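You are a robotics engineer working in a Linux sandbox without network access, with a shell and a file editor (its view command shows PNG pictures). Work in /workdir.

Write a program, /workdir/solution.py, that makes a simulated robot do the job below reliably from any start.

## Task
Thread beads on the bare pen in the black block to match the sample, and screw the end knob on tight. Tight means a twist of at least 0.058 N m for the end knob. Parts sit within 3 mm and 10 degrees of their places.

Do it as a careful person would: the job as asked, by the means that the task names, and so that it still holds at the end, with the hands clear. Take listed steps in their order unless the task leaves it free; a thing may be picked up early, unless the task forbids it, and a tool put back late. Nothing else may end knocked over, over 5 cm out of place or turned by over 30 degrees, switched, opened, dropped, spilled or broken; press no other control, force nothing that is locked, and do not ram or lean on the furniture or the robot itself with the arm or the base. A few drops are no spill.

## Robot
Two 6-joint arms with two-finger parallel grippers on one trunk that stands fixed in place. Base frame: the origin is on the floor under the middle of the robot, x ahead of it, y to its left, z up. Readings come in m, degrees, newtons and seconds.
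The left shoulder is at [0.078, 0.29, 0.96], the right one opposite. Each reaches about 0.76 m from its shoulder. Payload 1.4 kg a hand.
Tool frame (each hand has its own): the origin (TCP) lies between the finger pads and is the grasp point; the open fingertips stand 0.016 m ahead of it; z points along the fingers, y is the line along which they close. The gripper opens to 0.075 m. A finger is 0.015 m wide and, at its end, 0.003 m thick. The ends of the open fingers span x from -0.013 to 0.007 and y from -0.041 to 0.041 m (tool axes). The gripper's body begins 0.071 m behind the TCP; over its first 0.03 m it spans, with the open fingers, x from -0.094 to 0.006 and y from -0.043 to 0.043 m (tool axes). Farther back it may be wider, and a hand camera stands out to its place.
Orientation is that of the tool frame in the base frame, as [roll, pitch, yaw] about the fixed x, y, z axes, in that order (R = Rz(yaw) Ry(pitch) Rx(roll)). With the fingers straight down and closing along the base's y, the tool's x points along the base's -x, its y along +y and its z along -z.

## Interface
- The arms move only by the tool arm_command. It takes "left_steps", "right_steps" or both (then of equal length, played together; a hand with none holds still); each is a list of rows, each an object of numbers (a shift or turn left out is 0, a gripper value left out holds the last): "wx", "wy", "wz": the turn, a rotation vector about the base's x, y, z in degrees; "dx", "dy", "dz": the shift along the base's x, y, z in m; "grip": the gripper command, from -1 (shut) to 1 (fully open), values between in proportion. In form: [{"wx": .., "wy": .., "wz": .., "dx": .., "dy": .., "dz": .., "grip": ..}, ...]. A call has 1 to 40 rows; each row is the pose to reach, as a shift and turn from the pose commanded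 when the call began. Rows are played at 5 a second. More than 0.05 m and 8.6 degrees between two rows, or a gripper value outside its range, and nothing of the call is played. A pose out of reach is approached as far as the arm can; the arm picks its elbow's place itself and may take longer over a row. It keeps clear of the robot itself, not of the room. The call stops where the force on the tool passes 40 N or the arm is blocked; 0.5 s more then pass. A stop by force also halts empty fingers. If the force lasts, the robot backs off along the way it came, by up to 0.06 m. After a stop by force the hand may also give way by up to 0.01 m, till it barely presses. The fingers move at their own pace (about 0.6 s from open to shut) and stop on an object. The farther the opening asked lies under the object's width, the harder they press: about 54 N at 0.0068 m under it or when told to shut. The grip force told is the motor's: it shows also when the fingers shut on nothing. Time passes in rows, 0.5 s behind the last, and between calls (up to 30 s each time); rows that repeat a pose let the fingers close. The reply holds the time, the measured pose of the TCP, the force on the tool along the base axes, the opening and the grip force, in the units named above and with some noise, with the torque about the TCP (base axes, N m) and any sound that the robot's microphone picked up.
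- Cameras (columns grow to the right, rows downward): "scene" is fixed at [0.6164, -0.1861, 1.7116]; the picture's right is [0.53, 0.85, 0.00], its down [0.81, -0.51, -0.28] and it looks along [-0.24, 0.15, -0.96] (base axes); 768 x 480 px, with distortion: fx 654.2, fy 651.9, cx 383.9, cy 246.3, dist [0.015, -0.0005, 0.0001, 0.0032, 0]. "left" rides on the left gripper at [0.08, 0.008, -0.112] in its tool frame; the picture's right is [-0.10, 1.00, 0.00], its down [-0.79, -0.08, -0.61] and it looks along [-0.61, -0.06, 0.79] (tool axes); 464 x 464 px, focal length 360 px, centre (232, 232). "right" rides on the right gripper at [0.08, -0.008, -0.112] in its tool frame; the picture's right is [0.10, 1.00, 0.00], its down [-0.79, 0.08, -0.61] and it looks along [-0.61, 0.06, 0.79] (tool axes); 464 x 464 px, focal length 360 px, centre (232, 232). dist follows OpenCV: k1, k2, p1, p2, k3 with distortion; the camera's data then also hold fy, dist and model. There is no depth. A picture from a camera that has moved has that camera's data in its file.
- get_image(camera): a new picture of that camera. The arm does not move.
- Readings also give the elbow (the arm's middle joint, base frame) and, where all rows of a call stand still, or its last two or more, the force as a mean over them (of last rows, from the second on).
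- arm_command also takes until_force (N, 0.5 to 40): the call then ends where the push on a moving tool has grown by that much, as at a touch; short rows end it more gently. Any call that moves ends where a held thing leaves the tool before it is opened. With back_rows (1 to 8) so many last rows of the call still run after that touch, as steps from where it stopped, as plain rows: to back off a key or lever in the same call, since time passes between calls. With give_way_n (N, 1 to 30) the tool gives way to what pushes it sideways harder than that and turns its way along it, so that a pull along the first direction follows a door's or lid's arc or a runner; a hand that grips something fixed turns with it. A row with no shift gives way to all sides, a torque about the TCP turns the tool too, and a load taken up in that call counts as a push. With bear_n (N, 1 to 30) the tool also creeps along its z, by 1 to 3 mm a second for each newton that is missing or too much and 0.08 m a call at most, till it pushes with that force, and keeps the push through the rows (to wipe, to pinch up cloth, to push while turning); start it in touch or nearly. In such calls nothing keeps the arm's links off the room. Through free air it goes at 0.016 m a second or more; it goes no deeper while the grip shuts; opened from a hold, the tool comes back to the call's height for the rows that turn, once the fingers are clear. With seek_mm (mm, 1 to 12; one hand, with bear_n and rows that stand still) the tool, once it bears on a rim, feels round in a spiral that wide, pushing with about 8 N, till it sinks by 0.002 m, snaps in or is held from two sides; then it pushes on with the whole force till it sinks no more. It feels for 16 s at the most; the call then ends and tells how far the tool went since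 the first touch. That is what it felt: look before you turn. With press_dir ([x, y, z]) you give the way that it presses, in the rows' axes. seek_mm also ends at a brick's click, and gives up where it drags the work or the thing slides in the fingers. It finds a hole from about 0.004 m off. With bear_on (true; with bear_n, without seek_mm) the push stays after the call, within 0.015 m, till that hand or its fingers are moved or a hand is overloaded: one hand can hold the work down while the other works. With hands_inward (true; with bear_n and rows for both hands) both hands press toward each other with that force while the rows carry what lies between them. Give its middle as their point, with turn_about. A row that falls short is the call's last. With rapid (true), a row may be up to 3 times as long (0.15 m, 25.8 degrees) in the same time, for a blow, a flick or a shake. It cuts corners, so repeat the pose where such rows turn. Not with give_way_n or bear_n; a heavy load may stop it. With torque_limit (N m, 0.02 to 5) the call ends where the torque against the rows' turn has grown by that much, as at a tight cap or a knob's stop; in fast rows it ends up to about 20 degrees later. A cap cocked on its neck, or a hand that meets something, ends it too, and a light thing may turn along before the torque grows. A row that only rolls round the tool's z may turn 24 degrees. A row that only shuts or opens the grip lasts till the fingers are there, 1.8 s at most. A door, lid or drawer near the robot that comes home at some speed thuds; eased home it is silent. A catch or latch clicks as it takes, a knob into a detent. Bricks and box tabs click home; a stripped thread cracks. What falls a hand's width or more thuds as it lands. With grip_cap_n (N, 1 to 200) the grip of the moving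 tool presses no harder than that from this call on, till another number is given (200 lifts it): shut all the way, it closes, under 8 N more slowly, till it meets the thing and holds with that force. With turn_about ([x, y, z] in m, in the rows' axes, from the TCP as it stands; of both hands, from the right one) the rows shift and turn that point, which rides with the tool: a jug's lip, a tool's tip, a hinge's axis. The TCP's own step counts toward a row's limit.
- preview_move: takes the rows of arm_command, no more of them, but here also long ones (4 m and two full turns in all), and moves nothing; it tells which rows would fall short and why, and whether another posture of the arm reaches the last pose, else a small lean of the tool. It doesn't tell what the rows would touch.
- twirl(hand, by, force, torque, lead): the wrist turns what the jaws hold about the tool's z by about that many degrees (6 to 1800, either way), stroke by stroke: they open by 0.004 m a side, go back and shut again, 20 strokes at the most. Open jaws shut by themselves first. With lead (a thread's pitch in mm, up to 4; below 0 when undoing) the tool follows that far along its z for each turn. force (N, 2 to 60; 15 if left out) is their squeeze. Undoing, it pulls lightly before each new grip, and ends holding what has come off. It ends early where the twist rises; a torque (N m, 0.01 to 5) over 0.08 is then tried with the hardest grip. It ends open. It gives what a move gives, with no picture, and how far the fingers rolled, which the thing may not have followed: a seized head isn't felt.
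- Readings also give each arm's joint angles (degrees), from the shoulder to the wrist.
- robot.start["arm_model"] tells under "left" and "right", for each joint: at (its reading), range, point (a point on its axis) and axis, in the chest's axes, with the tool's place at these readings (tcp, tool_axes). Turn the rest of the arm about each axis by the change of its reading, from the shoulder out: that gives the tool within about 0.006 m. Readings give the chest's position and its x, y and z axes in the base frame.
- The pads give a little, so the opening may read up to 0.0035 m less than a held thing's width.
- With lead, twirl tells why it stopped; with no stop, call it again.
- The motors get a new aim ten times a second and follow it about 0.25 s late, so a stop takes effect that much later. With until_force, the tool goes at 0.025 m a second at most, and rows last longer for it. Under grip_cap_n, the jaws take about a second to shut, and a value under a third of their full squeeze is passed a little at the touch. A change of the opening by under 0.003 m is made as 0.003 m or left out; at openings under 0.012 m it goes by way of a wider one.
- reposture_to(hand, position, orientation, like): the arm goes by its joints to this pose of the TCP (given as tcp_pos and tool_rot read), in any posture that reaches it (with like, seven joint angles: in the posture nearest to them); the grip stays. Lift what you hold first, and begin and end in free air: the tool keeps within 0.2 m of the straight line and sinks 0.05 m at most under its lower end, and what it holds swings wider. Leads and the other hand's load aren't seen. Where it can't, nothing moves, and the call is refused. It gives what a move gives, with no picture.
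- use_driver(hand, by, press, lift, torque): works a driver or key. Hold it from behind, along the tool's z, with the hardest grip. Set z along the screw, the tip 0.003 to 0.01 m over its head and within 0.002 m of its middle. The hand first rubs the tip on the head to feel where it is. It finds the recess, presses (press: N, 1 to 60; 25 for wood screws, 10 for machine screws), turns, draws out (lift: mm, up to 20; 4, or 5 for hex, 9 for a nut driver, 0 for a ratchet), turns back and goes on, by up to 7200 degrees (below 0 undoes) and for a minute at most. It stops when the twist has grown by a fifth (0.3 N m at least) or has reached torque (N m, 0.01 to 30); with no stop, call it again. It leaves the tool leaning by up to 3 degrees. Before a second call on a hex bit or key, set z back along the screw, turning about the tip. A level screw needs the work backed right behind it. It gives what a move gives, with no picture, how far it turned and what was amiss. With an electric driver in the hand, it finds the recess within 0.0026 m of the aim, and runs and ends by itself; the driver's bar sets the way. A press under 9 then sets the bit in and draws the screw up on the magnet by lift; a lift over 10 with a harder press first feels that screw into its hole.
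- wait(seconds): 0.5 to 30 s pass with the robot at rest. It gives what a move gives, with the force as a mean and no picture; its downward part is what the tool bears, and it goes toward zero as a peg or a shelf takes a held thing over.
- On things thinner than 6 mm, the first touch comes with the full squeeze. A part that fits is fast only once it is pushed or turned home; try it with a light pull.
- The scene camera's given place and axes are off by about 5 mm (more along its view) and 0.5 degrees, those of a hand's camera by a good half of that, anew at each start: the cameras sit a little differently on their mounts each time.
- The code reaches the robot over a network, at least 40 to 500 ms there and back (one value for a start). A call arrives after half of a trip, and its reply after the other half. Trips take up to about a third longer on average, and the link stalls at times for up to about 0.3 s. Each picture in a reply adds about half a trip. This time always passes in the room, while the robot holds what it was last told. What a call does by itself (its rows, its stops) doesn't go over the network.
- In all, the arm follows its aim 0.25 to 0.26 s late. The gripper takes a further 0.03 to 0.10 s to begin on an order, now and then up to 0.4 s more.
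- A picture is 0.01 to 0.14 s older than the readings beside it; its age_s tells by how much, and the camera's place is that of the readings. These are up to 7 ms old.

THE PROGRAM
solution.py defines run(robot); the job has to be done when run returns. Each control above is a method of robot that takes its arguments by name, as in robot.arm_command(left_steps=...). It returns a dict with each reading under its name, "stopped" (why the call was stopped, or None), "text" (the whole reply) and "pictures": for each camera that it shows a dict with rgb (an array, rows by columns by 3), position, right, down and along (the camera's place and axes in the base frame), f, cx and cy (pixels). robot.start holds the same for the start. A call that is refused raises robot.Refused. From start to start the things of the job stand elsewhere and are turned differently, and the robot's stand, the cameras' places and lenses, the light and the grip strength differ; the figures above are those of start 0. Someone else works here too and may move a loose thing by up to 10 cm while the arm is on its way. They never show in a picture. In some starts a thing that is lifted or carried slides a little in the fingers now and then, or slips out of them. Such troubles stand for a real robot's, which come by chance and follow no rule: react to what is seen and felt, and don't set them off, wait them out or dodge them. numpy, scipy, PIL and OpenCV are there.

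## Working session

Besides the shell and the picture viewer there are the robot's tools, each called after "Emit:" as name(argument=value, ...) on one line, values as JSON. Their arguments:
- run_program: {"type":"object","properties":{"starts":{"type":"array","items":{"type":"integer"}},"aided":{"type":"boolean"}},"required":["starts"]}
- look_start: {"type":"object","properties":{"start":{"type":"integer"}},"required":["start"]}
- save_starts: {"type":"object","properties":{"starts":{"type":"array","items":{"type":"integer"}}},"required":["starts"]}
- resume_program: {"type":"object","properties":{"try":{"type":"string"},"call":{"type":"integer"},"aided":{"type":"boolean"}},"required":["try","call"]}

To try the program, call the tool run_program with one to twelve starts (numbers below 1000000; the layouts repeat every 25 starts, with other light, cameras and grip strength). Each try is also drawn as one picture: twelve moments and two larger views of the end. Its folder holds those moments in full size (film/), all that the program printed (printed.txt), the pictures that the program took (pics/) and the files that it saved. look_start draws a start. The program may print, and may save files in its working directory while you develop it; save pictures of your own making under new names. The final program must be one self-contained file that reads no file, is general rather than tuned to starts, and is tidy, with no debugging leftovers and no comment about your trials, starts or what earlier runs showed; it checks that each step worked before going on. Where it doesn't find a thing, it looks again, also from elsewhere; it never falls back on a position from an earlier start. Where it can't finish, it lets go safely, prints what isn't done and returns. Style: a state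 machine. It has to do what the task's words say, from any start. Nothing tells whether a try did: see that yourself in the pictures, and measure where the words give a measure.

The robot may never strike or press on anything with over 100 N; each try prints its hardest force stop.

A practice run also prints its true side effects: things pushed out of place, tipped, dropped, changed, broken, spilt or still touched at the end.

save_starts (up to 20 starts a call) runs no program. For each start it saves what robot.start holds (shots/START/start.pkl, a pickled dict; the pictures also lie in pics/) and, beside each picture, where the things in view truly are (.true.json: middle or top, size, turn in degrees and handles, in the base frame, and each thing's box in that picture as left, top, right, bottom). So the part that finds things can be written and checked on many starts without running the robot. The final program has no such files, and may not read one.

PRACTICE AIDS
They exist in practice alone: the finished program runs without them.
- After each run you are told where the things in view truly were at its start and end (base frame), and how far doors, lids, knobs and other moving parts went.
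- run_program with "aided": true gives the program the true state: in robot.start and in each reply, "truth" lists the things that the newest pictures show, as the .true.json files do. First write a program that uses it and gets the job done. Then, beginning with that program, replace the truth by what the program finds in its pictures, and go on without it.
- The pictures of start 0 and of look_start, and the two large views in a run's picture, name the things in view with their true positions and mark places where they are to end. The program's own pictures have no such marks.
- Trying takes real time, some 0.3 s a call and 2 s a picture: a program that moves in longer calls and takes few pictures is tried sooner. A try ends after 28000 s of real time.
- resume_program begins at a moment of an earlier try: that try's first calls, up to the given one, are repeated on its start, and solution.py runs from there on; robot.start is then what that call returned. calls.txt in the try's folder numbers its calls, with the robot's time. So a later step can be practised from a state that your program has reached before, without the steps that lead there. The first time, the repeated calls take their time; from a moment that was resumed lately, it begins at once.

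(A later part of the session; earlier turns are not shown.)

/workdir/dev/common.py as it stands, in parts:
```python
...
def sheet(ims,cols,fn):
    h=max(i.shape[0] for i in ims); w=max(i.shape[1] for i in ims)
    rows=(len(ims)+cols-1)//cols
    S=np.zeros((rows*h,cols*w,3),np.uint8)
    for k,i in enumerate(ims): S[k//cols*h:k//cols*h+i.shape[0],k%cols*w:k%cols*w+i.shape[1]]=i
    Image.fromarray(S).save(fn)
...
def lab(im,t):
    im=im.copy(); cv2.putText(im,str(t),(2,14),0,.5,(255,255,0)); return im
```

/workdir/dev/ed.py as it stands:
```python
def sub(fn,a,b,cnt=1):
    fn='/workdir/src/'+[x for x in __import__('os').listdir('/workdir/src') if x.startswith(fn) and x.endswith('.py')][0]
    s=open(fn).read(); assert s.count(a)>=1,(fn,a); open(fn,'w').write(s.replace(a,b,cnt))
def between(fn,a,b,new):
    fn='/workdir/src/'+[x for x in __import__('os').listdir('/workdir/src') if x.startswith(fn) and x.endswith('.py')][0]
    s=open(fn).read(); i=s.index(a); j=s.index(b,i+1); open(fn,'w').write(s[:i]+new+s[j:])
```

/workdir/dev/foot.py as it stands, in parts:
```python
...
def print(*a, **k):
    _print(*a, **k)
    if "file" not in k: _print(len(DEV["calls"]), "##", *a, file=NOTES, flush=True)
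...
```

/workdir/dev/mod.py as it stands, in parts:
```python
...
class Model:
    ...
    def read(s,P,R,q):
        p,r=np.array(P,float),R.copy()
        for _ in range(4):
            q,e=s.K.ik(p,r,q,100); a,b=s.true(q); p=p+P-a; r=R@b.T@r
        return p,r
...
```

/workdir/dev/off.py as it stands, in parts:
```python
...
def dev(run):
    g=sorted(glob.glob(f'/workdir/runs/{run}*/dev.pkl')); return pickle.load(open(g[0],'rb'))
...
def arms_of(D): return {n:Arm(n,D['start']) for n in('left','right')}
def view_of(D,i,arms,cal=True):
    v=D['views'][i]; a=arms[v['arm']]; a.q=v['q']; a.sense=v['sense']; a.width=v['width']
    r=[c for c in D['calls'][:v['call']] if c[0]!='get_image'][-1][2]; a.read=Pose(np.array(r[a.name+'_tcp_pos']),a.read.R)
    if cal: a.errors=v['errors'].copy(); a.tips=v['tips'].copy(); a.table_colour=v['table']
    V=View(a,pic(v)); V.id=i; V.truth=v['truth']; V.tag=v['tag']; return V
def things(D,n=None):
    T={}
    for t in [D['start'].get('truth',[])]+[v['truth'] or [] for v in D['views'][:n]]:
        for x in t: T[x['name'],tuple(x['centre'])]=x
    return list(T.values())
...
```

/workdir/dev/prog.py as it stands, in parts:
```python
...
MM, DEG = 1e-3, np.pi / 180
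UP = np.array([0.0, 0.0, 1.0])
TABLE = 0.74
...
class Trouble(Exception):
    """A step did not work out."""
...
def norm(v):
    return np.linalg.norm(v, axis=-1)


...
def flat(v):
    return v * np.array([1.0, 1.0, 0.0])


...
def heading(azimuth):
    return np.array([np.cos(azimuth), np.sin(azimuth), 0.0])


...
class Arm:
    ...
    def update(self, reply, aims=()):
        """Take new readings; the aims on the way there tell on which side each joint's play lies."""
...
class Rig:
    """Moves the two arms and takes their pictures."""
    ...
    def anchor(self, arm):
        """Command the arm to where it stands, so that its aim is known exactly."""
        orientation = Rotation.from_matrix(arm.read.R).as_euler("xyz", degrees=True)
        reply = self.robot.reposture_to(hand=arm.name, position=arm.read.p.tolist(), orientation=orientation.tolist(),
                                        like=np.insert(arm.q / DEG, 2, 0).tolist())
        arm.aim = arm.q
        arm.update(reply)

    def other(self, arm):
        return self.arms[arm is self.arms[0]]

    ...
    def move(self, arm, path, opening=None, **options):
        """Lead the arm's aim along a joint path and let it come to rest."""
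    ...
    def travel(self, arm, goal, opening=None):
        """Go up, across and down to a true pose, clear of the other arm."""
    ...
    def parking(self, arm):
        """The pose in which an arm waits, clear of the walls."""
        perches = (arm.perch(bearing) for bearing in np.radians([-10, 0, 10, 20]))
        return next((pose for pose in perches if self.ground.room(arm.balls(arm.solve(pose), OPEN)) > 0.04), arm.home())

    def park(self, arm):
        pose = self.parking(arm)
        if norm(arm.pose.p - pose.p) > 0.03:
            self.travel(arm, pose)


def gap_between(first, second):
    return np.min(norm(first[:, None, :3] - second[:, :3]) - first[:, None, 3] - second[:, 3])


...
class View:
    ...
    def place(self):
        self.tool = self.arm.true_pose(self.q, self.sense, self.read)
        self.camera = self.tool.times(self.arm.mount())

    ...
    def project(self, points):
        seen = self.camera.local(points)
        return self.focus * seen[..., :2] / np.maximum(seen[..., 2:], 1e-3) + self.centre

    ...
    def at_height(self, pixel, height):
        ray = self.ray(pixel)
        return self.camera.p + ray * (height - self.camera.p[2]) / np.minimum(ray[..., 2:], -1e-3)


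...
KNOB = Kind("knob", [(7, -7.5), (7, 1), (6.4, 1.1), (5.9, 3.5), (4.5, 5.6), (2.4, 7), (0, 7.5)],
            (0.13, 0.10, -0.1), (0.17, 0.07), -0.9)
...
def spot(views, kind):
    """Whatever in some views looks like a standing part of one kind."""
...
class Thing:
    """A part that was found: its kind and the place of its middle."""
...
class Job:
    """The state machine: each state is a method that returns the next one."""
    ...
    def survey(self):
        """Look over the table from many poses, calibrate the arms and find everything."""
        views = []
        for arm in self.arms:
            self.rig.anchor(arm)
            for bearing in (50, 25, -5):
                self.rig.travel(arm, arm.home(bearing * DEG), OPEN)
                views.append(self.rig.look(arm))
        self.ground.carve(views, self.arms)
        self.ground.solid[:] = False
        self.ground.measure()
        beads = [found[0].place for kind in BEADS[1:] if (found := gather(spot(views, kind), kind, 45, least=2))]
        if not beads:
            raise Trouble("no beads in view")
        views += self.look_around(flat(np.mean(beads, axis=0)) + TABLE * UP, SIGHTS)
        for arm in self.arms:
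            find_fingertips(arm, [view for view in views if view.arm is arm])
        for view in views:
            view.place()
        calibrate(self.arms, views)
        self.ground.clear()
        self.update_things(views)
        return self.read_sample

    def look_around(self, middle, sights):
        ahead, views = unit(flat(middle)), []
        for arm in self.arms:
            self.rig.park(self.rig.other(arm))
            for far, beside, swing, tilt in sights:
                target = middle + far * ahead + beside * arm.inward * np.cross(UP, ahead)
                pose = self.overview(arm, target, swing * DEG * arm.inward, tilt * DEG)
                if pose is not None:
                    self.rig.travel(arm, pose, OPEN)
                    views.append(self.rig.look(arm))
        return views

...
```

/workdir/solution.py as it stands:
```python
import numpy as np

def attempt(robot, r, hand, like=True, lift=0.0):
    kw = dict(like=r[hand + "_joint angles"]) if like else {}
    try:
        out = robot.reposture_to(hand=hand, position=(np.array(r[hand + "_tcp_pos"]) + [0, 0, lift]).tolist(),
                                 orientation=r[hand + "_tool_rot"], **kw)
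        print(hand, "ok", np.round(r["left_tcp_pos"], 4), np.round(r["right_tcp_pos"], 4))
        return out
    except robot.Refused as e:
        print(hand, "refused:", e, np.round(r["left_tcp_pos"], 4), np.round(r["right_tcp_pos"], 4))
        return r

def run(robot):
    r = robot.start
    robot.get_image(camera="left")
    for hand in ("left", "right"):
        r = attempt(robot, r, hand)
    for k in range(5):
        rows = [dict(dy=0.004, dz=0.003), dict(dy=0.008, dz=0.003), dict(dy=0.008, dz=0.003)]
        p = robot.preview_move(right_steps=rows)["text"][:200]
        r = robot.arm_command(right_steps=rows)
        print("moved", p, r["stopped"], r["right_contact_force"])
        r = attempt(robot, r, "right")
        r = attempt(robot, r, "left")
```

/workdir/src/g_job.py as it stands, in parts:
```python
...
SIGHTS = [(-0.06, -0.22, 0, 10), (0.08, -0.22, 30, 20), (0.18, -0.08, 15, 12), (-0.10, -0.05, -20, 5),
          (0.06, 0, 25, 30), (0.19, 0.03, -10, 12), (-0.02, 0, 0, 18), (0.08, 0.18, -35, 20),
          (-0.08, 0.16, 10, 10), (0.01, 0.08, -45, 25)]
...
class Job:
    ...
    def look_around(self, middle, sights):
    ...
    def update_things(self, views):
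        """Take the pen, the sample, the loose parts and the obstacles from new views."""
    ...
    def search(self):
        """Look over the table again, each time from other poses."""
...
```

```bash
cd /workdir && cp -r src dev/src_054 && grep -n "anchor\|arm.aim = \|self.aim" src/*.py && cat build.sh && sed -n 1,60p src/c_rig.py && ls dev | head -150 | tr '\n' ' '
```

```text
src/b_arm.py:48:        self.aim, self.landed = self.q, False
src/c_rig.py:13:    def anchor(self, arm):
src/c_rig.py:18:        arm.aim = arm.q
src/c_rig.py:52:            arm.aim = batch[-1]
src/g_job.py:102:            self.rig.anchor(arm)
src/g_job.py:655:            self.rig.anchor(holder)
src/g_job.py:659:            self.rig.anchor(arm)
src/g_job.py:672:                self.rig.anchor(arm)
#!/bin/sh
# build.sh [final | extra files...]
cd /workdir
cat src/*.py > dev/prog.py
if [ "$1" = final ]; then grep -v '^ *\(note(\|DEV\.\)' dev/prog.py > solution.py; else cat dev/prog.py "$@" dev/foot.py > solution.py; fi
python -m py_compile solution.py && wc -l solution.py
class Rig:
    """Moves the two arms and takes their pictures."""

    LEVERS = np.array([0.76, 0.76, 0.55, 0.3, 0.2, 0.02])    # bounds on the TCP's way per radian
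    EASINGS = sorted(product(np.arange(0, 0.12, 0.003), np.arange(0, 45, 4) * DEG), key=lambda e: e[0] + 0.3 * e[1])

    def __init__(self, robot):
        self.robot = robot
        self.arms = [Arm(name, robot.start) for name in ("left", "right")]
        self.ground = Ground()
        self.towers = []                # balls that cover the pen and the sample

    def anchor(self, arm):
        """Command the arm to where it stands, so that its aim is known exactly."""
        orientation = Rotation.from_matrix(arm.read.R).as_euler("xyz", degrees=True)
        reply = self.robot.reposture_to(hand=arm.name, position=arm.read.p.tolist(), orientation=orientation.tolist(),
                                        like=np.insert(arm.q / DEG, 2, 0).tolist())
        arm.aim = arm.q
        arm.update(reply)

    def other(self, arm):
        return self.arms[arm is self.arms[0]]

    def look(self, arm):
        return View(arm, self.robot.get_image(camera=arm.name)["pictures"][arm.name])

    def steps(self, start, path):
        """A joint path, divided so finely that each step makes one row."""
        steps = []
        for end in path:
            way = abs(end - start)
            count = int(max(way @ self.LEVERS / 0.048, way.sum() / (8.4 * DEG))) + 1
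            steps += list(np.linspace(start, end, count + 1)[1:])
            start = end
        return steps

    def move(self, arm, path, opening=None, **options):
        """Lead the arm's aim along a joint path and let it come to rest."""
        steps, arm.landed = self.steps(arm.aim, [*path, path[-1]]), False
        while steps:
            batch, steps = steps[:40], steps[40:]
            start, rows = arm.chain(arm.aim)[2], []
            for q in batch:
                tool = arm.chain(q)[2]
                values = np.r_[tool.p - start.p, turn_between(start.R, tool.R) / DEG]
                rows.append(dict(zip(("dx", "dy", "dz", "wx", "wy", "wz"), values.tolist())))
                if opening is not None:
                    rows[-1]["grip"] = float(np.clip(2 * opening / OPEN - 1, -1, 1))
            reply = self.robot.arm_command(**{arm.name + "_steps": rows}, **options)
            arm.update(reply, batch)
            self.other(arm).update(reply)
            arm.aim = batch[-1]
            if reply["stopped"] or "out of reach" in reply["text"] or norm(tool.p - arm.read.p) > 0.04:
                raise Trouble(f"the {arm.name} arm stopped: {reply['stopped'] or 'it fell short'}")

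    def grip(self, arm, opening, force=200):
        self.move(arm, [arm.aim] * 2, opening, grip_cap_n=force)

    def mean_twist(self, arm, count):
        """The torque on the resting tool about the vertical, as the mean of some readings."""
__pycache__ a.png an1.npy an1.py an10.py an11.py an2.py an3.py an4.py an5.py an6.py an7.py an8.py an9.py b.png cal.pkl cal21.pkl calx.pkl common.py e1.py e10.py e11.py e12.py e13.py e14.py e15.py e16.py e17.py e18.py e19.py e2.py e20.py e21.py e22.py e23.py e24.py e25.py e26.py e27.py e28.py e29.py e3.py e30.py e4.py e5.py e6.py e7.py e8.py e9.py ed.py f59.pkl foot.py jobs kin.py kn.py knobs.pkl lay.py lib.py mod.py o50.png off.py prog.py rod53.pkl rod55.pkl sc0.png sc1.png sc2.png sc3.png solution_final_candidate1.py src_028 src_031 src_032 src_034 src_035 src_036 src_039 src_043 src_048 src_050 src_054 t.py tq.pkl v1.py v2.py v3.py v4.py v5.py v6.py v7.py v8.py w1.py w10.py w11.py w12.py w13.py w14.py w15.py w16.py w17.py w18.py w19.py w2.py w20.py w21.py w22.py w23.py w24.py w25.py w26.py w27.py w28.py w29.py w3.py w30.py w31.py w32.py w33.py w34.py w35.py w36.py w37.py w38.py w39.py w4.py w40.py w41.py w42.py w43.py w44.py w45.py w46.py w47.py w48.py w49.py w5.py w50.py w51.py w52.py w53.py w54.py w55.py w56.py w57.py w58.py w59.py w6.py w60.py w61.py w62.py w63.py 
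```

```bash
cd /workdir/dev && cat ed.py | head -30 && cat foot.py | head -80 && cat x_noscrew.py && ls x_*
```

```text
def sub(fn,a,b,cnt=1):
    fn='/workdir/src/'+[x for x in __import__('os').listdir('/workdir/src') if x.startswith(fn) and x.endswith('.py')][0]
    s=open(fn).read(); assert s.count(a)>=1,(fn,a); open(fn,'w').write(s.replace(a,b,cnt))
def between(fn,a,b,new):
    fn='/workdir/src/'+[x for x in __import__('os').listdir('/workdir/src') if x.startswith(fn) and x.endswith('.py')][0]
    s=open(fn).read(); i=s.index(a); j=s.index(b,i+1); open(fn,'w').write(s[:i]+new+s[j:])


# ---- dev only
import pickle, sys, traceback, time, resource
np.set_printoptions(precision=1, suppress=True, linewidth=200)
DEV = dict(calls=[], views=[], notes=[])
class Logged:
    def __init__(s, r): s._r = r; s.start = r.start; s.Refused = r.Refused; DEV['start'] = r.start; DEV['truth'] = r.start.get('truth')
    def __getattr__(s, fn):
        def call(**k):
            r = getattr(s._r, fn)(**k)
            DEV['calls'].append((fn, k, {a: b for a, b in r.items() if a != 'pictures'}))
            if 'truth' in r: DEV['truth'] = r['truth']
            ex = [l for l in r['text'].split('\n') if l and not l.startswith(('left_', 'right_', 'chest', 'clock', 'taken', 'head pan', 'stops so far', 'left joints allow', 'right joints allow'))]
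            if ex or r.get('stopped'): print('  !!', len(DEV['calls']), r.get('stopped'), str(ex)[:200])
            return r
        return call
NOTES = open("notes.txt", "w")
def note(*a): print(len(DEV["calls"]), *a, file=NOTES, flush=True)
_print = print
def print(*a, **k):
    _print(*a, **k)
    if "file" not in k: _print(len(DEV["calls"]), "##", *a, file=NOTES, flush=True)
_vi = View.__init__
def _view(s, arm, picture):
    _vi(s, arm, picture); s.id = len(DEV['views'])
    p = dict(picture); p['rgb'] = cv2.imencode('.png', p['rgb'])[1]
    DEV['views'].append(dict(arm=arm.name, q=arm.q, sense=arm.sense, width=arm.width, picture=p, truth=DEV['truth'], call=len(DEV['calls']),
        tag=[f.name for f in traceback.extract_stack()[-6:-2]], errors=arm.errors.copy(), tips=arm.tips.copy(), table=arm.table_colour))
_run = run
def run(robot):
    View.__init__ = _view; t = time.time(); c = time.process_time()
    try: _run(Logged(robot))
    except Exception: traceback.print_exc(file=sys.stdout)
    finally:
        print('calls', len(DEV['calls']), 'views', len(DEV['views']), 'real %.0f cpu %.0f rss %d' % (time.time() - t, time.process_time() - c, resource.getrusage(0).ru_maxrss / 1024), resource.getrlimit(resource.RLIMIT_AS), resource.getrlimit(resource.RLIMIT_CPU))
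        pickle.dump(DEV, open('dev.pkl', 'wb'))

def screw(self): return self.finish
Job.screw = screw
x_base.py
x_exp.py
x_far.py
x_land.py
x_noscrew.py
x_resume.py
x_survey.py
```

```bash
cd /workdir/dev && cat > e31.py <<'EOF'
from ed import *
sub('b', 'self.aim, self.landed = self.q, False\n', 'self.aim, self.landed = self.q, False\n        self.adrift = True                                 # whether the aim is only roughly known\n')
between('c', '    def anchor(self, arm):', '    def other(self, arm):', '''    def anchor(self, arm):
        """Command the arm to where it stands. That makes its aim known, unless the other hand is too near."""
        orientation = Rotation.from_matrix(arm.read.R).as_euler("xyz", degrees=True).tolist()
        try:
            reply = self.robot.reposture_to(hand=arm.name, position=arm.read.p.tolist(), orientation=orientation,
                                            like=np.insert(arm.q / DEG, 2, 0).tolist())
        except self.robot.Refused:
            return self.move(arm, [arm.q])
        arm.aim, arm.adrift = arm.q, False
        arm.update(reply)

''')
sub('c', '''> 0.04:
                raise Trouble(f"the {arm.name} arm stopped''', '''> 0.04:
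                arm.aim, arm.adrift = arm.q, True
                raise Trouble(f"the {arm.name} arm stopped''')
sub('c', '''    def park(self, arm):
        pose = self.parking(arm)
        if norm(arm.pose.p - pose.p) > 0.03:
            self.travel(arm, pose)
''', '''    def park(self, arm):
        """Take an arm out of the way; with the hands apart, both can be anchored."""
        pose = self.parking(arm)
        if norm(arm.pose.p - pose.p) > 0.03:
            self.travel(arm, pose)
        for each in self.arms:
            if each.adrift:
                self.anchor(each)
''')
EOF
python e31.py && cat > x_refuse.py <<'EOF'

# test: refuse reposture_to when the hands are near, miss the rod on purpose, fake stops
_rig_init = Rig.__init__
class Picky:
    def __init__(s, r, rig): s._r = r; s.rig = rig; s.Refused = r.Refused; s.start = r.start; s.cut = False
    def __getattr__(s, fn): return getattr(s._r, fn)
    def reposture_to(s, **k):
        a, b = s.rig.arms
        if norm(a.read.p - b.read.p) < 0.19:
            print('   (refused)'); raise s.Refused("it found no way there; nothing moved")
        return s._r.reposture_to(**k)
    def arm_command(s, **k):
        if s.cut:
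            s.cut = False
            key = [x for x in k if x.endswith('_steps')][0]
            k[key] = k[key][:1]
            r = dict(s._r.arm_command(**k)); r['stopped'] = 'fake stop'; return r
        return s._r.arm_command(**k)
def _init(s, robot):
    _rig_init(s, robot); s.robot = Picky(robot, s)
Rig.__init__ = _init
_align = Job.align
def align(s):
    global NUDGES
    NUDGES = np.array([3.5 if s.done in (0, 6) else 0, 0, 0.9, -0.9, 0, 1.5, -1.5, 0, 0]) * MM
    return _align(s)
Job.align = align
_set = Job.set_on_rod
def set_on_rod(s, h):
    if s.done in (2, 6) and s.failures['align', s.done] == (s.done == 6): s.rig.robot.cut = True
    return _set(s, h)
Job.set_on_rod = set_on_rod
EOF
cd /workdir && ./build.sh dev/x_refuse.py dev/x_noscrew.py
```

```text
1768 solution.py
```

Emit:
run_program(starts=[622,601,615,619], aided=true)

```text
start 622: the program ran to its end; ended at 1021 s after 402 calls; force stops 0; side effects: none; picture: runs/057_start622/film.png
truly, at the start (base frame, m): gold spacer bead middle [0.324, -0.051, 0.744], turned -6.0 degrees; purple round bead middle [0.335, -0.206, 0.747], turned 160.0 degrees; white faceted bead middle [0.63, -0.024, 0.745], turned -167.0 degrees; pink melon bead middle [0.448, 0.083, 0.748], turned 177.0 degrees; teal round bead middle [0.613, -0.201, 0.747], turned 67.0 degrees; gold spacer bead middle [0.323, -0.001, 0.744], turned -48.0 degrees; end knob middle [0.272, -0.188, 0.748], turned -120.0 degrees; bare pen middle [0.461, 0.01, 0.822], turned -90.0 degrees; pin board middle [0.429, 0.14, 0.747], turned -90.0 degrees; pen block middle [0.461, 0.01, 0.764], turned -90.0 degrees; pin board middle [0.429, -0.12, 0.747], turned -90.0 degrees; blue faceted bead middle [0.455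, -0.12, 0.755], turned -90.0 degrees; yellow round bead middle [0.507, 0.14, 0.757], turned -90.0 degrees; sample stand middle [0.531, 0.244, 0.823], turned -85.0 degrees; sliding lid middle [0.416, 0.412, 0.749], turned 0.0 degrees
truly, at the end (base frame, m): gold spacer bead middle [0.46, 0.01, 0.887], turned 7.0 degrees; purple round bead middle [0.46, 0.01, 0.835], turned 165.0 degrees; white faceted bead middle [0.46, 0.01, 0.847], turned -135.0 degrees; pink melon bead middle [0.46, 0.01, 0.86], turned -160.0 degrees; teal round bead middle [0.46, 0.01, 0.876], turned 115.0 degrees; gold spacer bead middle [0.46, 0.01, 0.824], turned -42.0 degrees; end knob middle [0.46, 0.01, 0.901], turned -110.0 degrees
sample: gold, purple, white, pink, teal, gold, knob
align: the gold did not go onto the rod
   (refused)
   (refused)
the gold is on the rod
the purple is on the rod
align: the right arm stopped: fake stop
   (refused)
   (refused)
the white is on the rod
the pink is on the rod
the teal is on the rod
the gold is on the rod
align: the knob did not go onto the rod
   (refused)
   (refused)
   (refused)
align: the left arm stopped: fake stop
   (refused)
   (refused)
   (refused)
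the knob is on the rod
   (refused)
not done: tightening the knob, the check against the sample
calls 402 views 119 real 401 cpu 31 rss 299 (-1, -1) (-1, -1)

start 601: the program ran to its end; ended at 849 s after 356 calls; force stops 0; side effects: none; picture: runs/057_start601/film.png
truly, at the start (base frame, m): gold spacer bead middle [0.355, 0.029, 0.744], turned 132.0 degrees; purple round bead middle [0.339, -0.129, 0.747], turned -64.0 degrees; white faceted bead middle [0.38, -0.061, 0.745], turned 146.0 degrees; pink melon bead middle [0.601, -0.033, 0.748], turned -105.0 degrees; teal round bead middle [0.446, 0.017, 0.747], turned -159.0 degrees; gold spacer bead middle [0.409, -0.229, 0.744], turned 81.0 degrees; end knob middle [0.678, -0.039, 0.748], turned -51.0 degrees; bare pen middle [0.511, -0.04, 0.822], turned -90.0 degrees; pin board middle [0.479, -0.17, 0.747], turned -90.0 degrees; blue faceted bead middle [0.505, -0.17, 0.755], turned -90.0 degrees; pen block middle [0.511, -0.04, 0.764], turned -90.0 degrees; pin board middle [0.479, 0.09, 0.747], turned -90.0 degrees; yellow round bead middle [0.557, 0.09, 0.757], turned -90.0 degrees; sliding lid middle [0.466, 0.362, 0.749], turned 0.0 degrees; sample stand middle [0.632, 0.181, 0.823], turned -101.0 degrees
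truly, at the end (base frame, m): gold spacer bead middle [0.511, -0.039, 0.824], turned 116.0 degrees; purple round bead middle [0.51, -0.038, 0.835], turned -64.0 degrees; white faceted bead middle [0.51, -0.038, 0.847], turned 137.0 degrees; pink melon bead middle [0.51, -0.038, 0.86], turned -80.0 degrees; teal round bead middle [0.51, -0.037, 0.876], turned -180.0 degrees; gold spacer bead middle [0.51, -0.037, 0.887], turned 130.0 degrees; end knob middle [0.51, -0.037, 0.901], turned -25.0 degrees
sample: gold, purple, white, pink, teal, gold, knob
align: the gold did not go onto the rod
   (refused)
   (refused)
the gold is on the rod
the purple is on the rod
align: the left arm stopped: fake stop
   (refused)
   (refused)
the white is on the rod
the pink is on the rod
the teal is on the rod
the gold is on the rod
the knob is on the rod
   (refused)
not done: tightening the knob, the check against the sample
calls 356 views 102 real 327 cpu 27 rss 298 (-1, -1) (-1, -1)

start 615: the program ran to its end; ended at 1113 s after 433 calls; force stops 0; side effects: none; picture: runs/057_start615/film.png
truly, at the start (base frame, m): gold spacer bead middle [0.222, -0.398, 0.744], turned 16.0 degrees; purple round bead middle [0.55, -0.292, 0.747], turned -154.0 degrees; white faceted bead middle [0.307, -0.207, 0.745], turned 103.0 degrees; pink melon bead middle [0.371, -0.24, 0.748], turned -25.0 degrees; teal round bead middle [0.386, -0.329, 0.747], turned -18.0 degrees; gold spacer bead middle [0.474, -0.376, 0.744], turned 161.0 degrees; end knob middle [0.513, -0.044, 0.748], turned 65.0 degrees; blue faceted bead middle [0.343, -0.371, 0.755], turned -135.0 degrees; bare pen middle [0.439, -0.284, 0.822], turned -135.0 degrees; pin board middle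 [0.324, -0.353, 0.747], turned -135.0 degrees; pen block middle [0.439, -0.284, 0.764], turned -135.0 degrees; pin board middle [0.508, -0.169, 0.747], turned -135.0 degrees; yellow round bead middle [0.564, -0.224, 0.757], turned -135.0 degrees
truly, at the end (base frame, m): gold spacer bead middle [0.441, -0.283, 0.887], turned 119.0 degrees; purple round bead middle [0.44, -0.283, 0.835], turned -103.0 degrees; white faceted bead middle [0.44, -0.284, 0.847], turned 124.0 degrees; pink melon bead middle [0.44, -0.284, 0.86], turned 18.0 degrees; teal round bead middle [0.441, -0.283, 0.876], turned 51.0 degrees; gold spacer bead middle [0.439, -0.283, 0.824], turned -136.0 degrees; end knob middle [0.442, -0.284, 0.901], turned 107.0 degrees
sample: gold, purple, white, pink, teal, gold, knob
align: the gold did not go onto the rod
   (refused)
   (refused)
the gold is on the rod
the purple is on the rod
align: the right arm stopped: fake stop
   (refused)
   (refused)
the white is on the rod
pick: the pink is no longer where it was
the pink is on the rod
the teal is on the rod
the gold is on the rod
align: the knob did not go onto the rod
   (refused)
   (refused)
   (refused)
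align: the right arm stopped: fake stop
   (refused)
   (refused)
   (refused)
the knob is on the rod
   (refused)
not done: tightening the knob, the check against the sample
calls 433 views 124 real 433 cpu 31 rss 299 (-1, -1) (-1, -1)

start 619: the program ran to its end; ended at 1246 s after 474 calls; force stops 0; side effects: none; picture: runs/057_start619/film.png
truly, at the start (base frame, m): gold spacer bead middle [0.531, 0.067, 0.744], turned -38.0 degrees; purple round bead middle [0.594, 0.107, 0.747], turned 108.0 degrees; white faceted bead middle [0.314, 0.0, 0.745], turned -133.0 degrees; pink melon bead middle [0.524, 0.111, 0.748], turned -144.0 degrees; teal round bead middle [0.388, -0.011, 0.747], turned -55.0 degrees; gold spacer bead middle [0.414, -0.12, 0.744], turned 148.0 degrees; end knob middle [0.356, 0.29, 0.748], turned 157.0 degrees; pin board middle [0.379, 0.19, 0.747], turned -90.0 degrees; pin board middle [0.379, -0.07, 0.747], turned -90.0 degrees; blue faceted bead middle [0.405, -0.07, 0.755], turned -90.0 degrees; yellow round bead middle [0.457, 0.19, 0.757], turned -90.0 degrees; bare pen middle [0.411, 0.06, 0.822], turned -90.0 degrees; sample stand middle [0.482, 0.299, 0.823], turned -101.0 degrees; pen block middle [0.411, 0.06, 0.764], turned -90.0 degrees; sliding lid middle [0.366, 0.462, 0.749], turned 0.0 degrees
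truly, at the end (base frame, m): gold spacer bead middle [0.412, 0.06, 0.824], turned -10.0 degrees; purple round bead middle [0.412, 0.059, 0.835], turned 72.0 degrees; white faceted bead middle [0.412, 0.058, 0.847], turned -116.0 degrees; pink melon bead middle [0.412, 0.059, 0.86], turned -176.0 degrees; teal round bead middle [0.413, 0.058, 0.876], turned -31.0 degrees; gold spacer bead middle [0.413, 0.058, 0.887], turned 145.0 degrees; end knob middle [0.413, 0.058, 0.901], turned 84.0 degrees
sample: gold, purple, white, pink, teal, gold, knob
align: the gold did not go onto the rod
   (refused)
   (refused)
the gold is on the rod
the purple is on the rod
align: the right arm stopped: fake stop
   (refused)
   (refused)
the white is on the rod
the pink is on the rod
the teal is on the rod
the gold is on the rod
pick: the knob is no longer where it was
choose: no knob is in view
choose: no knob is in view
align: the knob did not go onto the rod
   (refused)
   (refused)
   (refused)
align: the left arm stopped: fake stop
   (refused)
   (refused)
   (refused)
the knob is on the rod
   (refused)
not done: tightening the knob, the check against the sample
calls 474 views 143 real 454 cpu 39 rss 299 (-1, -1) (-1, -1)
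```

```bash
cd /workdir/dev && grep -n "knob" ../runs/057_start619/notes.txt | cut -c1-220 | head -30; cat w61.py; cat off.py | head -50
```

```text
2:64 ## sample: gold, purple, white, pink, teal, gold, knob
258:312 ## pick: the knob is no longer where it was
259:339 ## choose: no knob is in view
260:363 ## choose: no knob is in view
291:419 ## align: the knob did not go onto the rod
339:467 ## the knob is on the rod
341:474 ## not done: tightening the knob, the check against the sample
from off import *
run=sys.argv[1]; ids=[int(x) for x in sys.argv[2:]]
D=dev(run); ims=[]
for i in ids:
    v=D['views'][i]; ims.append(lab(cv2.cvtColor(pic(v)['rgb'],cv2.COLOR_BGR2RGB)[...,::-1].copy(),'%d %s c%d'%(i,v['arm'],v['call'])))
sheet(ims,4,'a.png')
seen=set()
for v in [dict(truth=D['start']['truth'],call=0)]+D['views']:
    for t in v['truth'] or []:
        k=(t['name'],tuple(t['centre']),t.get('tilt'))
        if k not in seen: seen.add(k); print(v['call'],t['name'],np.array(t['centre'])*1e3,t.get('tilt'),t.get('yaw'))
import sys,glob,pickle,time; sys.path.insert(0,'/workdir/dev')
from prog import *
import prog
from common import sheet,crop,lab
np.set_printoptions(precision=2,suppress=True,linewidth=220)
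def dev(run):
    g=sorted(glob.glob(f'/workdir/runs/{run}*/dev.pkl')); return pickle.load(open(g[0],'rb'))
def pic(v):
    p=dict(v['picture']); p['rgb']=cv2.imdecode(p['rgb'],1); return p
def arms_of(D): return {n:Arm(n,D['start']) for n in('left','right')}
def view_of(D,i,arms,cal=True):
    v=D['views'][i]; a=arms[v['arm']]; a.q=v['q']; a.sense=v['sense']; a.width=v['width']
    r=[c for c in D['calls'][:v['call']] if c[0]!='get_image'][-1][2]; a.read=Pose(np.array(r[a.name+'_tcp_pos']),a.read.R)
    if cal: a.errors=v['errors'].copy(); a.tips=v['tips'].copy(); a.table_colour=v['table']
    V=View(a,pic(v)); V.id=i; V.truth=v['truth']; V.tag=v['tag']; return V
def things(D,n=None):
    T={}
    for t in [D['start'].get('truth',[])]+[v['truth'] or [] for v in D['views'][:n]]:
        for x in t: T[x['name'],tuple(x['centre'])]=x
    return list(T.values())
def half(im): return cv2.resize(im,None,fx=.5,fy=.5,interpolation=cv2.INTER_AREA)
STARTS=(100,101,103,108,110,112,117,119,120)
def calibrated(s):
    C=pickle.load(open('/workdir/dev/cal21.pkl','rb'))[s]; D=dev('021_start%d'%s); A=arms_of(D)
    for n,a in A.items(): a.errors,a.tips=C[n]
    return D,A,[view_of(D,i,A,0) for i in range(len(D['views']))]
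```

```bash
cd /workdir/dev && cat > w80.py <<'EOF'
from off import *
D=dev('057_start619'); A=arms_of(D); ims=[]
K=np.array([0.356,0.29,0.7475])
for i,v in enumerate(D['views']):
    if not (v['call']<62 or 305<v['call']<400): continue
    V=view_of(D,i,A)
    ss=spot([V],KNOB)
    t=[x for x in v['truth'] or [] if 'knob' in x['name']]
    near=[s for s in ss if norm(V.at_height(s.pixel,K[2])-K)<0.04]
    if t or near:
        print(i,v['call'],v['arm'],v['tag'][-2:],t and (t[0]['centre'],t[0].get('box')),V.project(K),[(round(s.share,2),s.colour,np.round(1e3*V.at_height(s.pixel,K[2]))) for s in near])
        if t and v['call']>300:
            b=t[0]['box']; c=np.int32([(b[0]+b[2])/2,(b[1]+b[3])/2]); im=cv2.copyMakeBorder(V.rgb,50,50,50,50,0)[c[1]:c[1]+100,c[0]:c[0]+100]
            ims.append(lab(cv2.resize(im,(240,240),interpolation=cv2.INTER_CUBIC),'%d'%i))
sheet(ims,5,'a.png')
EOF
python w80.py 2>&1 | cut -c1-260 | head -50
```

```text
0 3 left ['run', 'survey'] ([0.356, 0.29, 0.748], None) [ 506.43 -104.09] []
1 5 left ['run', 'survey'] ([0.356, 0.29, 0.748], None) [352.67  14.53] []
2 7 left ['run', 'survey'] ([0.356, 0.29, 0.748], None) [197.42  52.96] [(np.float64(0.52), array([ 0.12,  0.05, -0.18], dtype=float32), array([324., 282., 748.]))]
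3 10 right ['run', 'survey'] ([0.356, 0.29, 0.748], None) [300.8  253.19] []
4 12 right ['run', 'survey'] ([0.356, 0.29, 0.748], None) [475.44 223.35] []
5 14 right ['run', 'survey'] ([0.356, 0.29, 0.748], None) [860.19  62.91] []
6 17 left ['survey', 'look_around'] ([0.356, 0.29, 0.748], None) [263.31 150.62] [(np.float64(0.52), array([ 0.1 ,  0.03, -0.29], dtype=float32), array([335., 288., 748.]))]
7 19 left ['survey', 'look_around'] ([0.356, 0.29, 0.748], None) [175.37  54.63] [(np.float64(0.41), array([ 0.17,  0.04, -0.12], dtype=float32), array([337., 277., 748.]))]
8 21 left ['survey', 'look_around'] ([0.356, 0.29, 0.748], None) [ 201.22 -325.59] []
9 23 left ['survey', 'look_around'] ([0.356, 0.29, 0.748], None) [453.22  83.55] []
10 25 left ['survey', 'look_around'] ([0.356, 0.29, 0.748], None) [ 269.48 -124.83] []
11 28 left ['survey', 'look_around'] ([0.356, 0.29, 0.748], None) [ 622.2  -536.49] []
12 30 left ['survey', 'look_around'] ([0.356, 0.29, 0.748], None) [462.59 -87.33] []
13 32 left ['survey', 'look_around'] ([0.356, 0.29, 0.748], None) [1016.82 -555.7 ] []
14 34 left ['survey', 'look_around'] ([0.356, 0.29, 0.748], None) [  746.31 -1004.2 ] []
15 36 left ['survey', 'look_around'] ([0.356, 0.29, 0.748], None) [ 566.02 -255.67] []
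16 39 right ['survey', 'look_around'] ([0.356, 0.29, 0.748], None) [528.74 244.18] []
17 41 right ['survey', 'look_around'] ([0.356, 0.29, 0.748], None) [540.71 212.18] []
18 43 right ['survey', 'look_around'] ([0.356, 0.29, 0.748], None) [539.64 170.46] []
19 45 right ['survey', 'look_around'] ([0.356, 0.29, 0.748], None) [397.84 255.71] []
20 47 right ['survey', 'look_around'] ([0.356, 0.29, 0.748], None) [333.69 203.38] []
21 50 right ['survey', 'look_around'] ([0.356, 0.29, 0.748], None) [538.32  38.05] []
22 52 right ['survey', 'look_around'] ([0.356, 0.29, 0.748], None) [350.24 220.84] []
23 54 right ['survey', 'look_around'] ([0.356, 0.29, 0.748], None) [325.94  91.03] [(np.float64(0.52), array([ 0.11,  0.02, -0.21], dtype=float32), array([365., 280., 748.]))]
24 56 right ['survey', 'look_around'] ([0.356, 0.29, 0.748], None) [210.2  195.46] [(np.float64(0.72), array([ 0.13,  0.08, -0.15], dtype=float32), array([362., 285., 748.]))]
25 58 right ['survey', 'look_around'] ([0.356, 0.29, 0.748], None) [342.65 165.39] [(np.float64(0.8), array([ 0.11,  0.07, -0.04], dtype=float32), array([369., 286., 748.]))]
26 61 left ['read_pen', 'side_views'] ([0.356, 0.29, 0.748], None) [ 186.6  -295.79] []
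91 309 left ['run', 'confirm'] ([0.356, 0.29, 0.748], None) [  291.53 -1012.86] []
Traceback (most recent call last):
  File "/workdir/dev/w80.py", line 13, in <module>
    b=t[0]['box']; c=np.int32([(b[0]+b[2])/2,(b[1]+b[3])/2]); im=cv2.copyMakeBorder(V.rgb,50,50,50,50,0)[c[1]:c[1]+100,c[0]:c[0]+100]
      ~~~~^^^^^^^
KeyError: 'box'
```

```bash
cd /workdir/dev && cat > w80.py <<'EOF'
from off import *
D=dev('057_start619'); A=arms_of(D); ims=[]
K=np.array([0.366,0.286,0.7475])
for i,v in enumerate(D['views']):
    if not (305<v['call']<400): continue
    V=view_of(D,i,A)
    t=[x for x in v['truth'] or [] if 'knob' in x['name']]
    p=V.project(K)
    if not np.all((p>0)&(p<464)): continue
    ss=spot([V],KNOB)
    near=[s for s in ss if norm(V.at_height(s.pixel,K[2])-K)<0.04]
    print(i,v['call'],v['arm'],v['tag'][-1],t and t[0]['centre'],p,[(round(float(s.share),2),s.colour,np.round(1e3*V.at_height(s.pixel,K[2]))) for s in near])
    c=np.int32(p); im=cv2.copyMakeBorder(V.rgb,60,60,60,60,0)[c[1]:c[1]+120,c[0]:c[0]+120]
    ims.append(lab(cv2.resize(im,(240,240),interpolation=cv2.INTER_CUBIC),'%d'%i))
sheet(ims,5,'a.png')
EOF
python w80.py 2>&1 | cut -c1-230 | head -30
```

```text
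92 312 left sight [0.349, 0.339, 0.748] [224.79  89.71] []
93 319 left look_around [0.349, 0.339, 0.748] [238.24  80.48] []
98 330 right look_around [0.349, 0.339, 0.748] [433.8  235.37] []
99 332 right look_around [0.349, 0.339, 0.748] [304.15 303.05] []
101 336 right look_around [0.349, 0.339, 0.748] [267.01 133.19] []
102 339 right look_around [0.349, 0.339, 0.748] [251.36 207.35] []
109 359 right look_around [0.349, 0.339, 0.748] [281.73 212.06] []
110 361 right look_around [0.349, 0.339, 0.748] [292.93 234.14] []
111 363 right look_around [0.349, 0.339, 0.748] [163.16 176.16] []
112 370 left look_around [0.349, 0.339, 0.748] [167.59 139.23] []
118 384 right look_around [0.349, 0.339, 0.748] [208.66 331.08] []
120 388 right look_around [0.349, 0.339, 0.748] [255.12 100.64] []
121 390 right look_around [0.349, 0.339, 0.748] [263.42 187.38] []
122 394 left sight [0.349, 0.339, 0.748] [100.13  89.04] []
123 399 left sight [0.349, 0.339, 0.748] [ 96.34 210.77] []
```

View /workdir/dev/a.png

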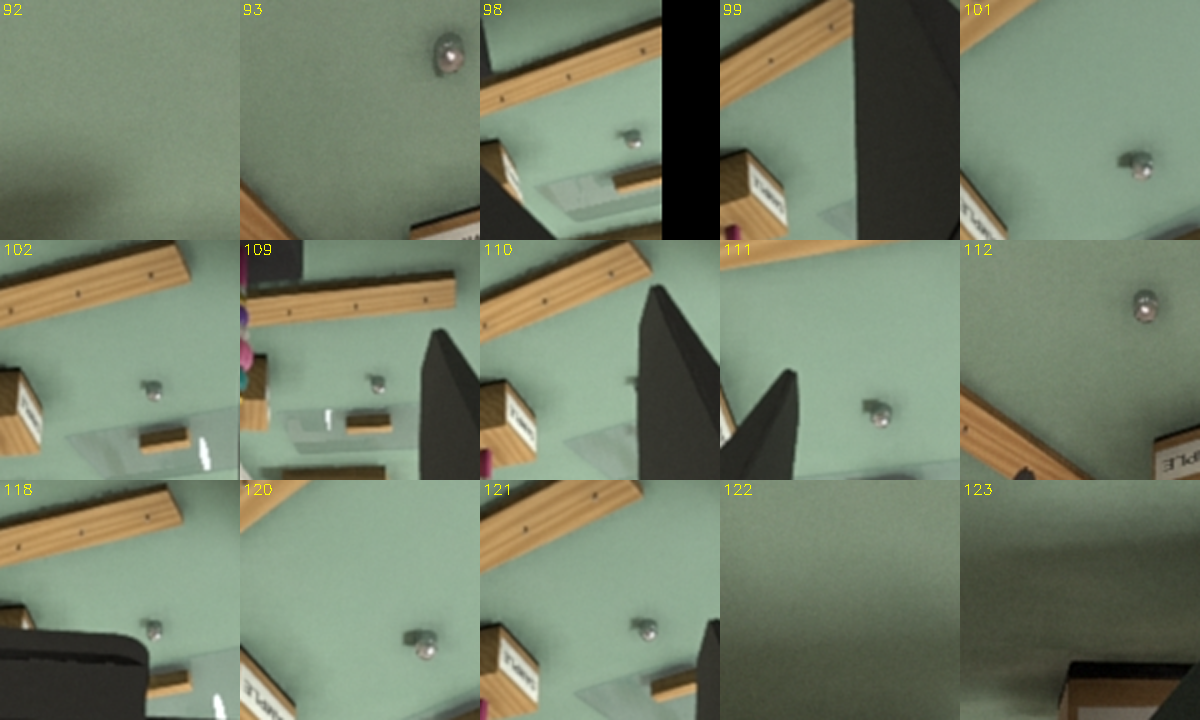

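```bash
cd /workdir/dev && grep -n "def search" -A 12 ../src/g_job.py && grep -n "def advance" -A 6 ../src/g_job.py && cat > e32.py <<'EOF'
from ed import *
between('g', '    def search(self):', '        return self.inspect if self.in_doubt', '''    def search(self):
        """Look again from other poses: ever wider over the table, and in between round a lost part's last place."""
        self.searches += 1
        misses = self.failures["choose", self.done]
        middle, size = (self.thing.place, 0.4) if self.thing and misses % 2 else (0.9 * self.pen, 1 + 0.15 * misses)
        dice = np.random.default_rng(self.searches)
        sights = np.array(SIGHTS[(self.searches - (misses + 1) // 2) % 2::2]) * [size, size, 1, 1]
        sights += dice.uniform(-1, 1, sights.shape) * [0.03, 0.03, 15, 3]
        self.update_things(self.look_around(flat(middle) + TABLE * UP, sights))
''')
EOF
```

```text
222:    def search(self):
223-        """Look over the table again, each time from other poses."""
224-        self.searches += 1
225-        wider = 1 + 0.15 * self.failures["choose", self.done]
226-        sights = np.array(SIGHTS[self.searches % 2::2]) * [wider, wider, 1, 1]
227-        sights += np.random.default_rng(self.searches).uniform(-1, 1, sights.shape) * [0.03, 0.03, 15, 3]
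228-        self.update_things(self.look_around(flat(self.pen) * 0.9 + TABLE * UP, sights))
229-        return self.inspect if self.in_doubt else self.pending
230-
231-    @property
232-    def pending(self):
233-        """The state that begins the first step that is not done."""
234-        if not self.order:
544:    def advance(self):
545-        print(f"the {self.kind.name} is on the rod")
546-        self.done, self.tried, self.in_doubt = self.done + 1, [], False
547-        return self.pending
548-
549-    # ------------------------------------------------------------ screwing
550-
```

```bash
cd /workdir/dev && cat > e32.py <<'EOF'
from ed import *
between('g', '    def search(self):', '        return self.inspect if self.in_doubt', '''    def search(self):
        """Look over the table again, each time from other poses, and closely round a lost part's last place."""
        self.searches += 1
        misses = self.failures["choose", self.done]
        sights = np.array(SIGHTS[self.searches % 2::2])
        sights += np.random.default_rng(self.searches).uniform(-1, 1, sights.shape) * [0.03, 0.03, 15, 3]
        views = self.look_around(0.9 * self.pen, sights, 1 + 0.15 * misses)
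        if misses and self.thing:
            views += self.look_around(self.thing.place, sights, 0.4)
        self.update_things(views)
''')
sub('g', 'views += self.look_around(flat(np.mean(beads, axis=0)) + TABLE * UP, SIGHTS)', 'views += self.look_around(np.mean(beads, axis=0), SIGHTS)')
sub('g', '''    def look_around(self, middle, sights):
        ahead, views''', '''    def look_around(self, middle, sights, spread=1):
        ahead, views''')
sub('g', 'target = middle + far * ahead + beside * arm.inward * np.cross(UP, ahead)', 'target = flat(middle) + spread * (far * ahead + beside * arm.inward * np.cross(UP, ahead)) + TABLE * UP')
sub('g', 'self.done, self.tried, self.in_doubt = self.done + 1, [], False', 'self.done, self.thing, self.tried, self.in_doubt = self.done + 1, None, [], False')
EOF
python e32.py && awk 'length>120' ../src/*.py; cat > x_lost.py <<'EOF'

# test: pretend that parts were moved and that the wide searches miss them
_choose = Job.choose
_update = Job.update_things
_around = Job.look_around
FAKED = set()
def choose(s):
    state = _choose(s)
    if s.done in (0, 2, 6) and s.done not in FAKED and state == s.pick:
        FAKED.add(s.done)
        a = np.random.default_rng(s.done + int(1e4 * abs(s.pen[1]))).uniform(0, 6.28)
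        s.things.remove(s.thing); s.hide = s.thing.place
        s.things = [t for t in s.things if t.kind is not s.kind]
        s.thing = Thing(s.kind, s.thing.place + 0.09 * heading(a))
        raise Trouble("faked loss")
    return state
choose.__name__ = 'choose'
Job.choose = choose
def look_around(s, middle, sights, spread=1):
    if spread > 1: return []
    return _around(s, middle, sights, spread)
Job.look_around = look_around
EOF
cd /workdir && ./build.sh dev/x_lost.py dev/x_noscrew.py
```

```text
            note("    touch %.2f %.1f" % ((arm.q[1] - shoulder) / DEG, lowest() * 1e3), DEV['calls'][-1][2][arm.name + '_contact_force'])
    note("  ", view.id, "part", 1e3 * (view.on_plane(view.project(part) + hand.pixel, part) - part), 1e3 * (view.on_plane(view.project(part) + fit.pixel, part) - part), "%.2f %.2f" % (hand.share, fit.share))
                    note("  chose", self.thing.place * 1e3, self.grasp.arm.name, (self.grasp.azimuth - self.grasp.arm.bearing(self.thing.place)) / DEG, self.grasp.tilt / DEG, self.grasp.opening * 1e3, "room %.1f" % (grasp.room * 1e3))
        note("  sight", view.id, kind.name, view.at_height(seen.pixel, place[2]) * 1e3, "%.2f %.2f" % (seen.share, kind.oddness(seen.colour)), seen.pixel - view.project(place))
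        DEV.setdefault("fits", []).append(dict(view=watch.id, own=own.id, plate=plate.id, part=arm.pose.at(self.held), kind=kind.name, tip=self.tip, seat=self.seat, done=self.done))
        note("  thread", (way.azimuth - arm.bearing(self.pen)) / DEG, wrap(way.azimuth - azimuth_of(way.watch.R[:, 2])) / DEG, way.cost, norm(way.watch.times(watcher.mount()).p - self.tip))
            note("  grip", (arm.pose.at(offset) - knob) * 1e3, arm.width * 1e3, DEV['calls'][-1][2][arm.name + '_grasp_force'])
            note("stroke", len(self.twists), "twist %.3f" % (self.twists[-1] - np.median(self.twists)), (arm.pose.at(offset) - knob) * 1e3, arm.width * 1e3)
1761 solution.py
```

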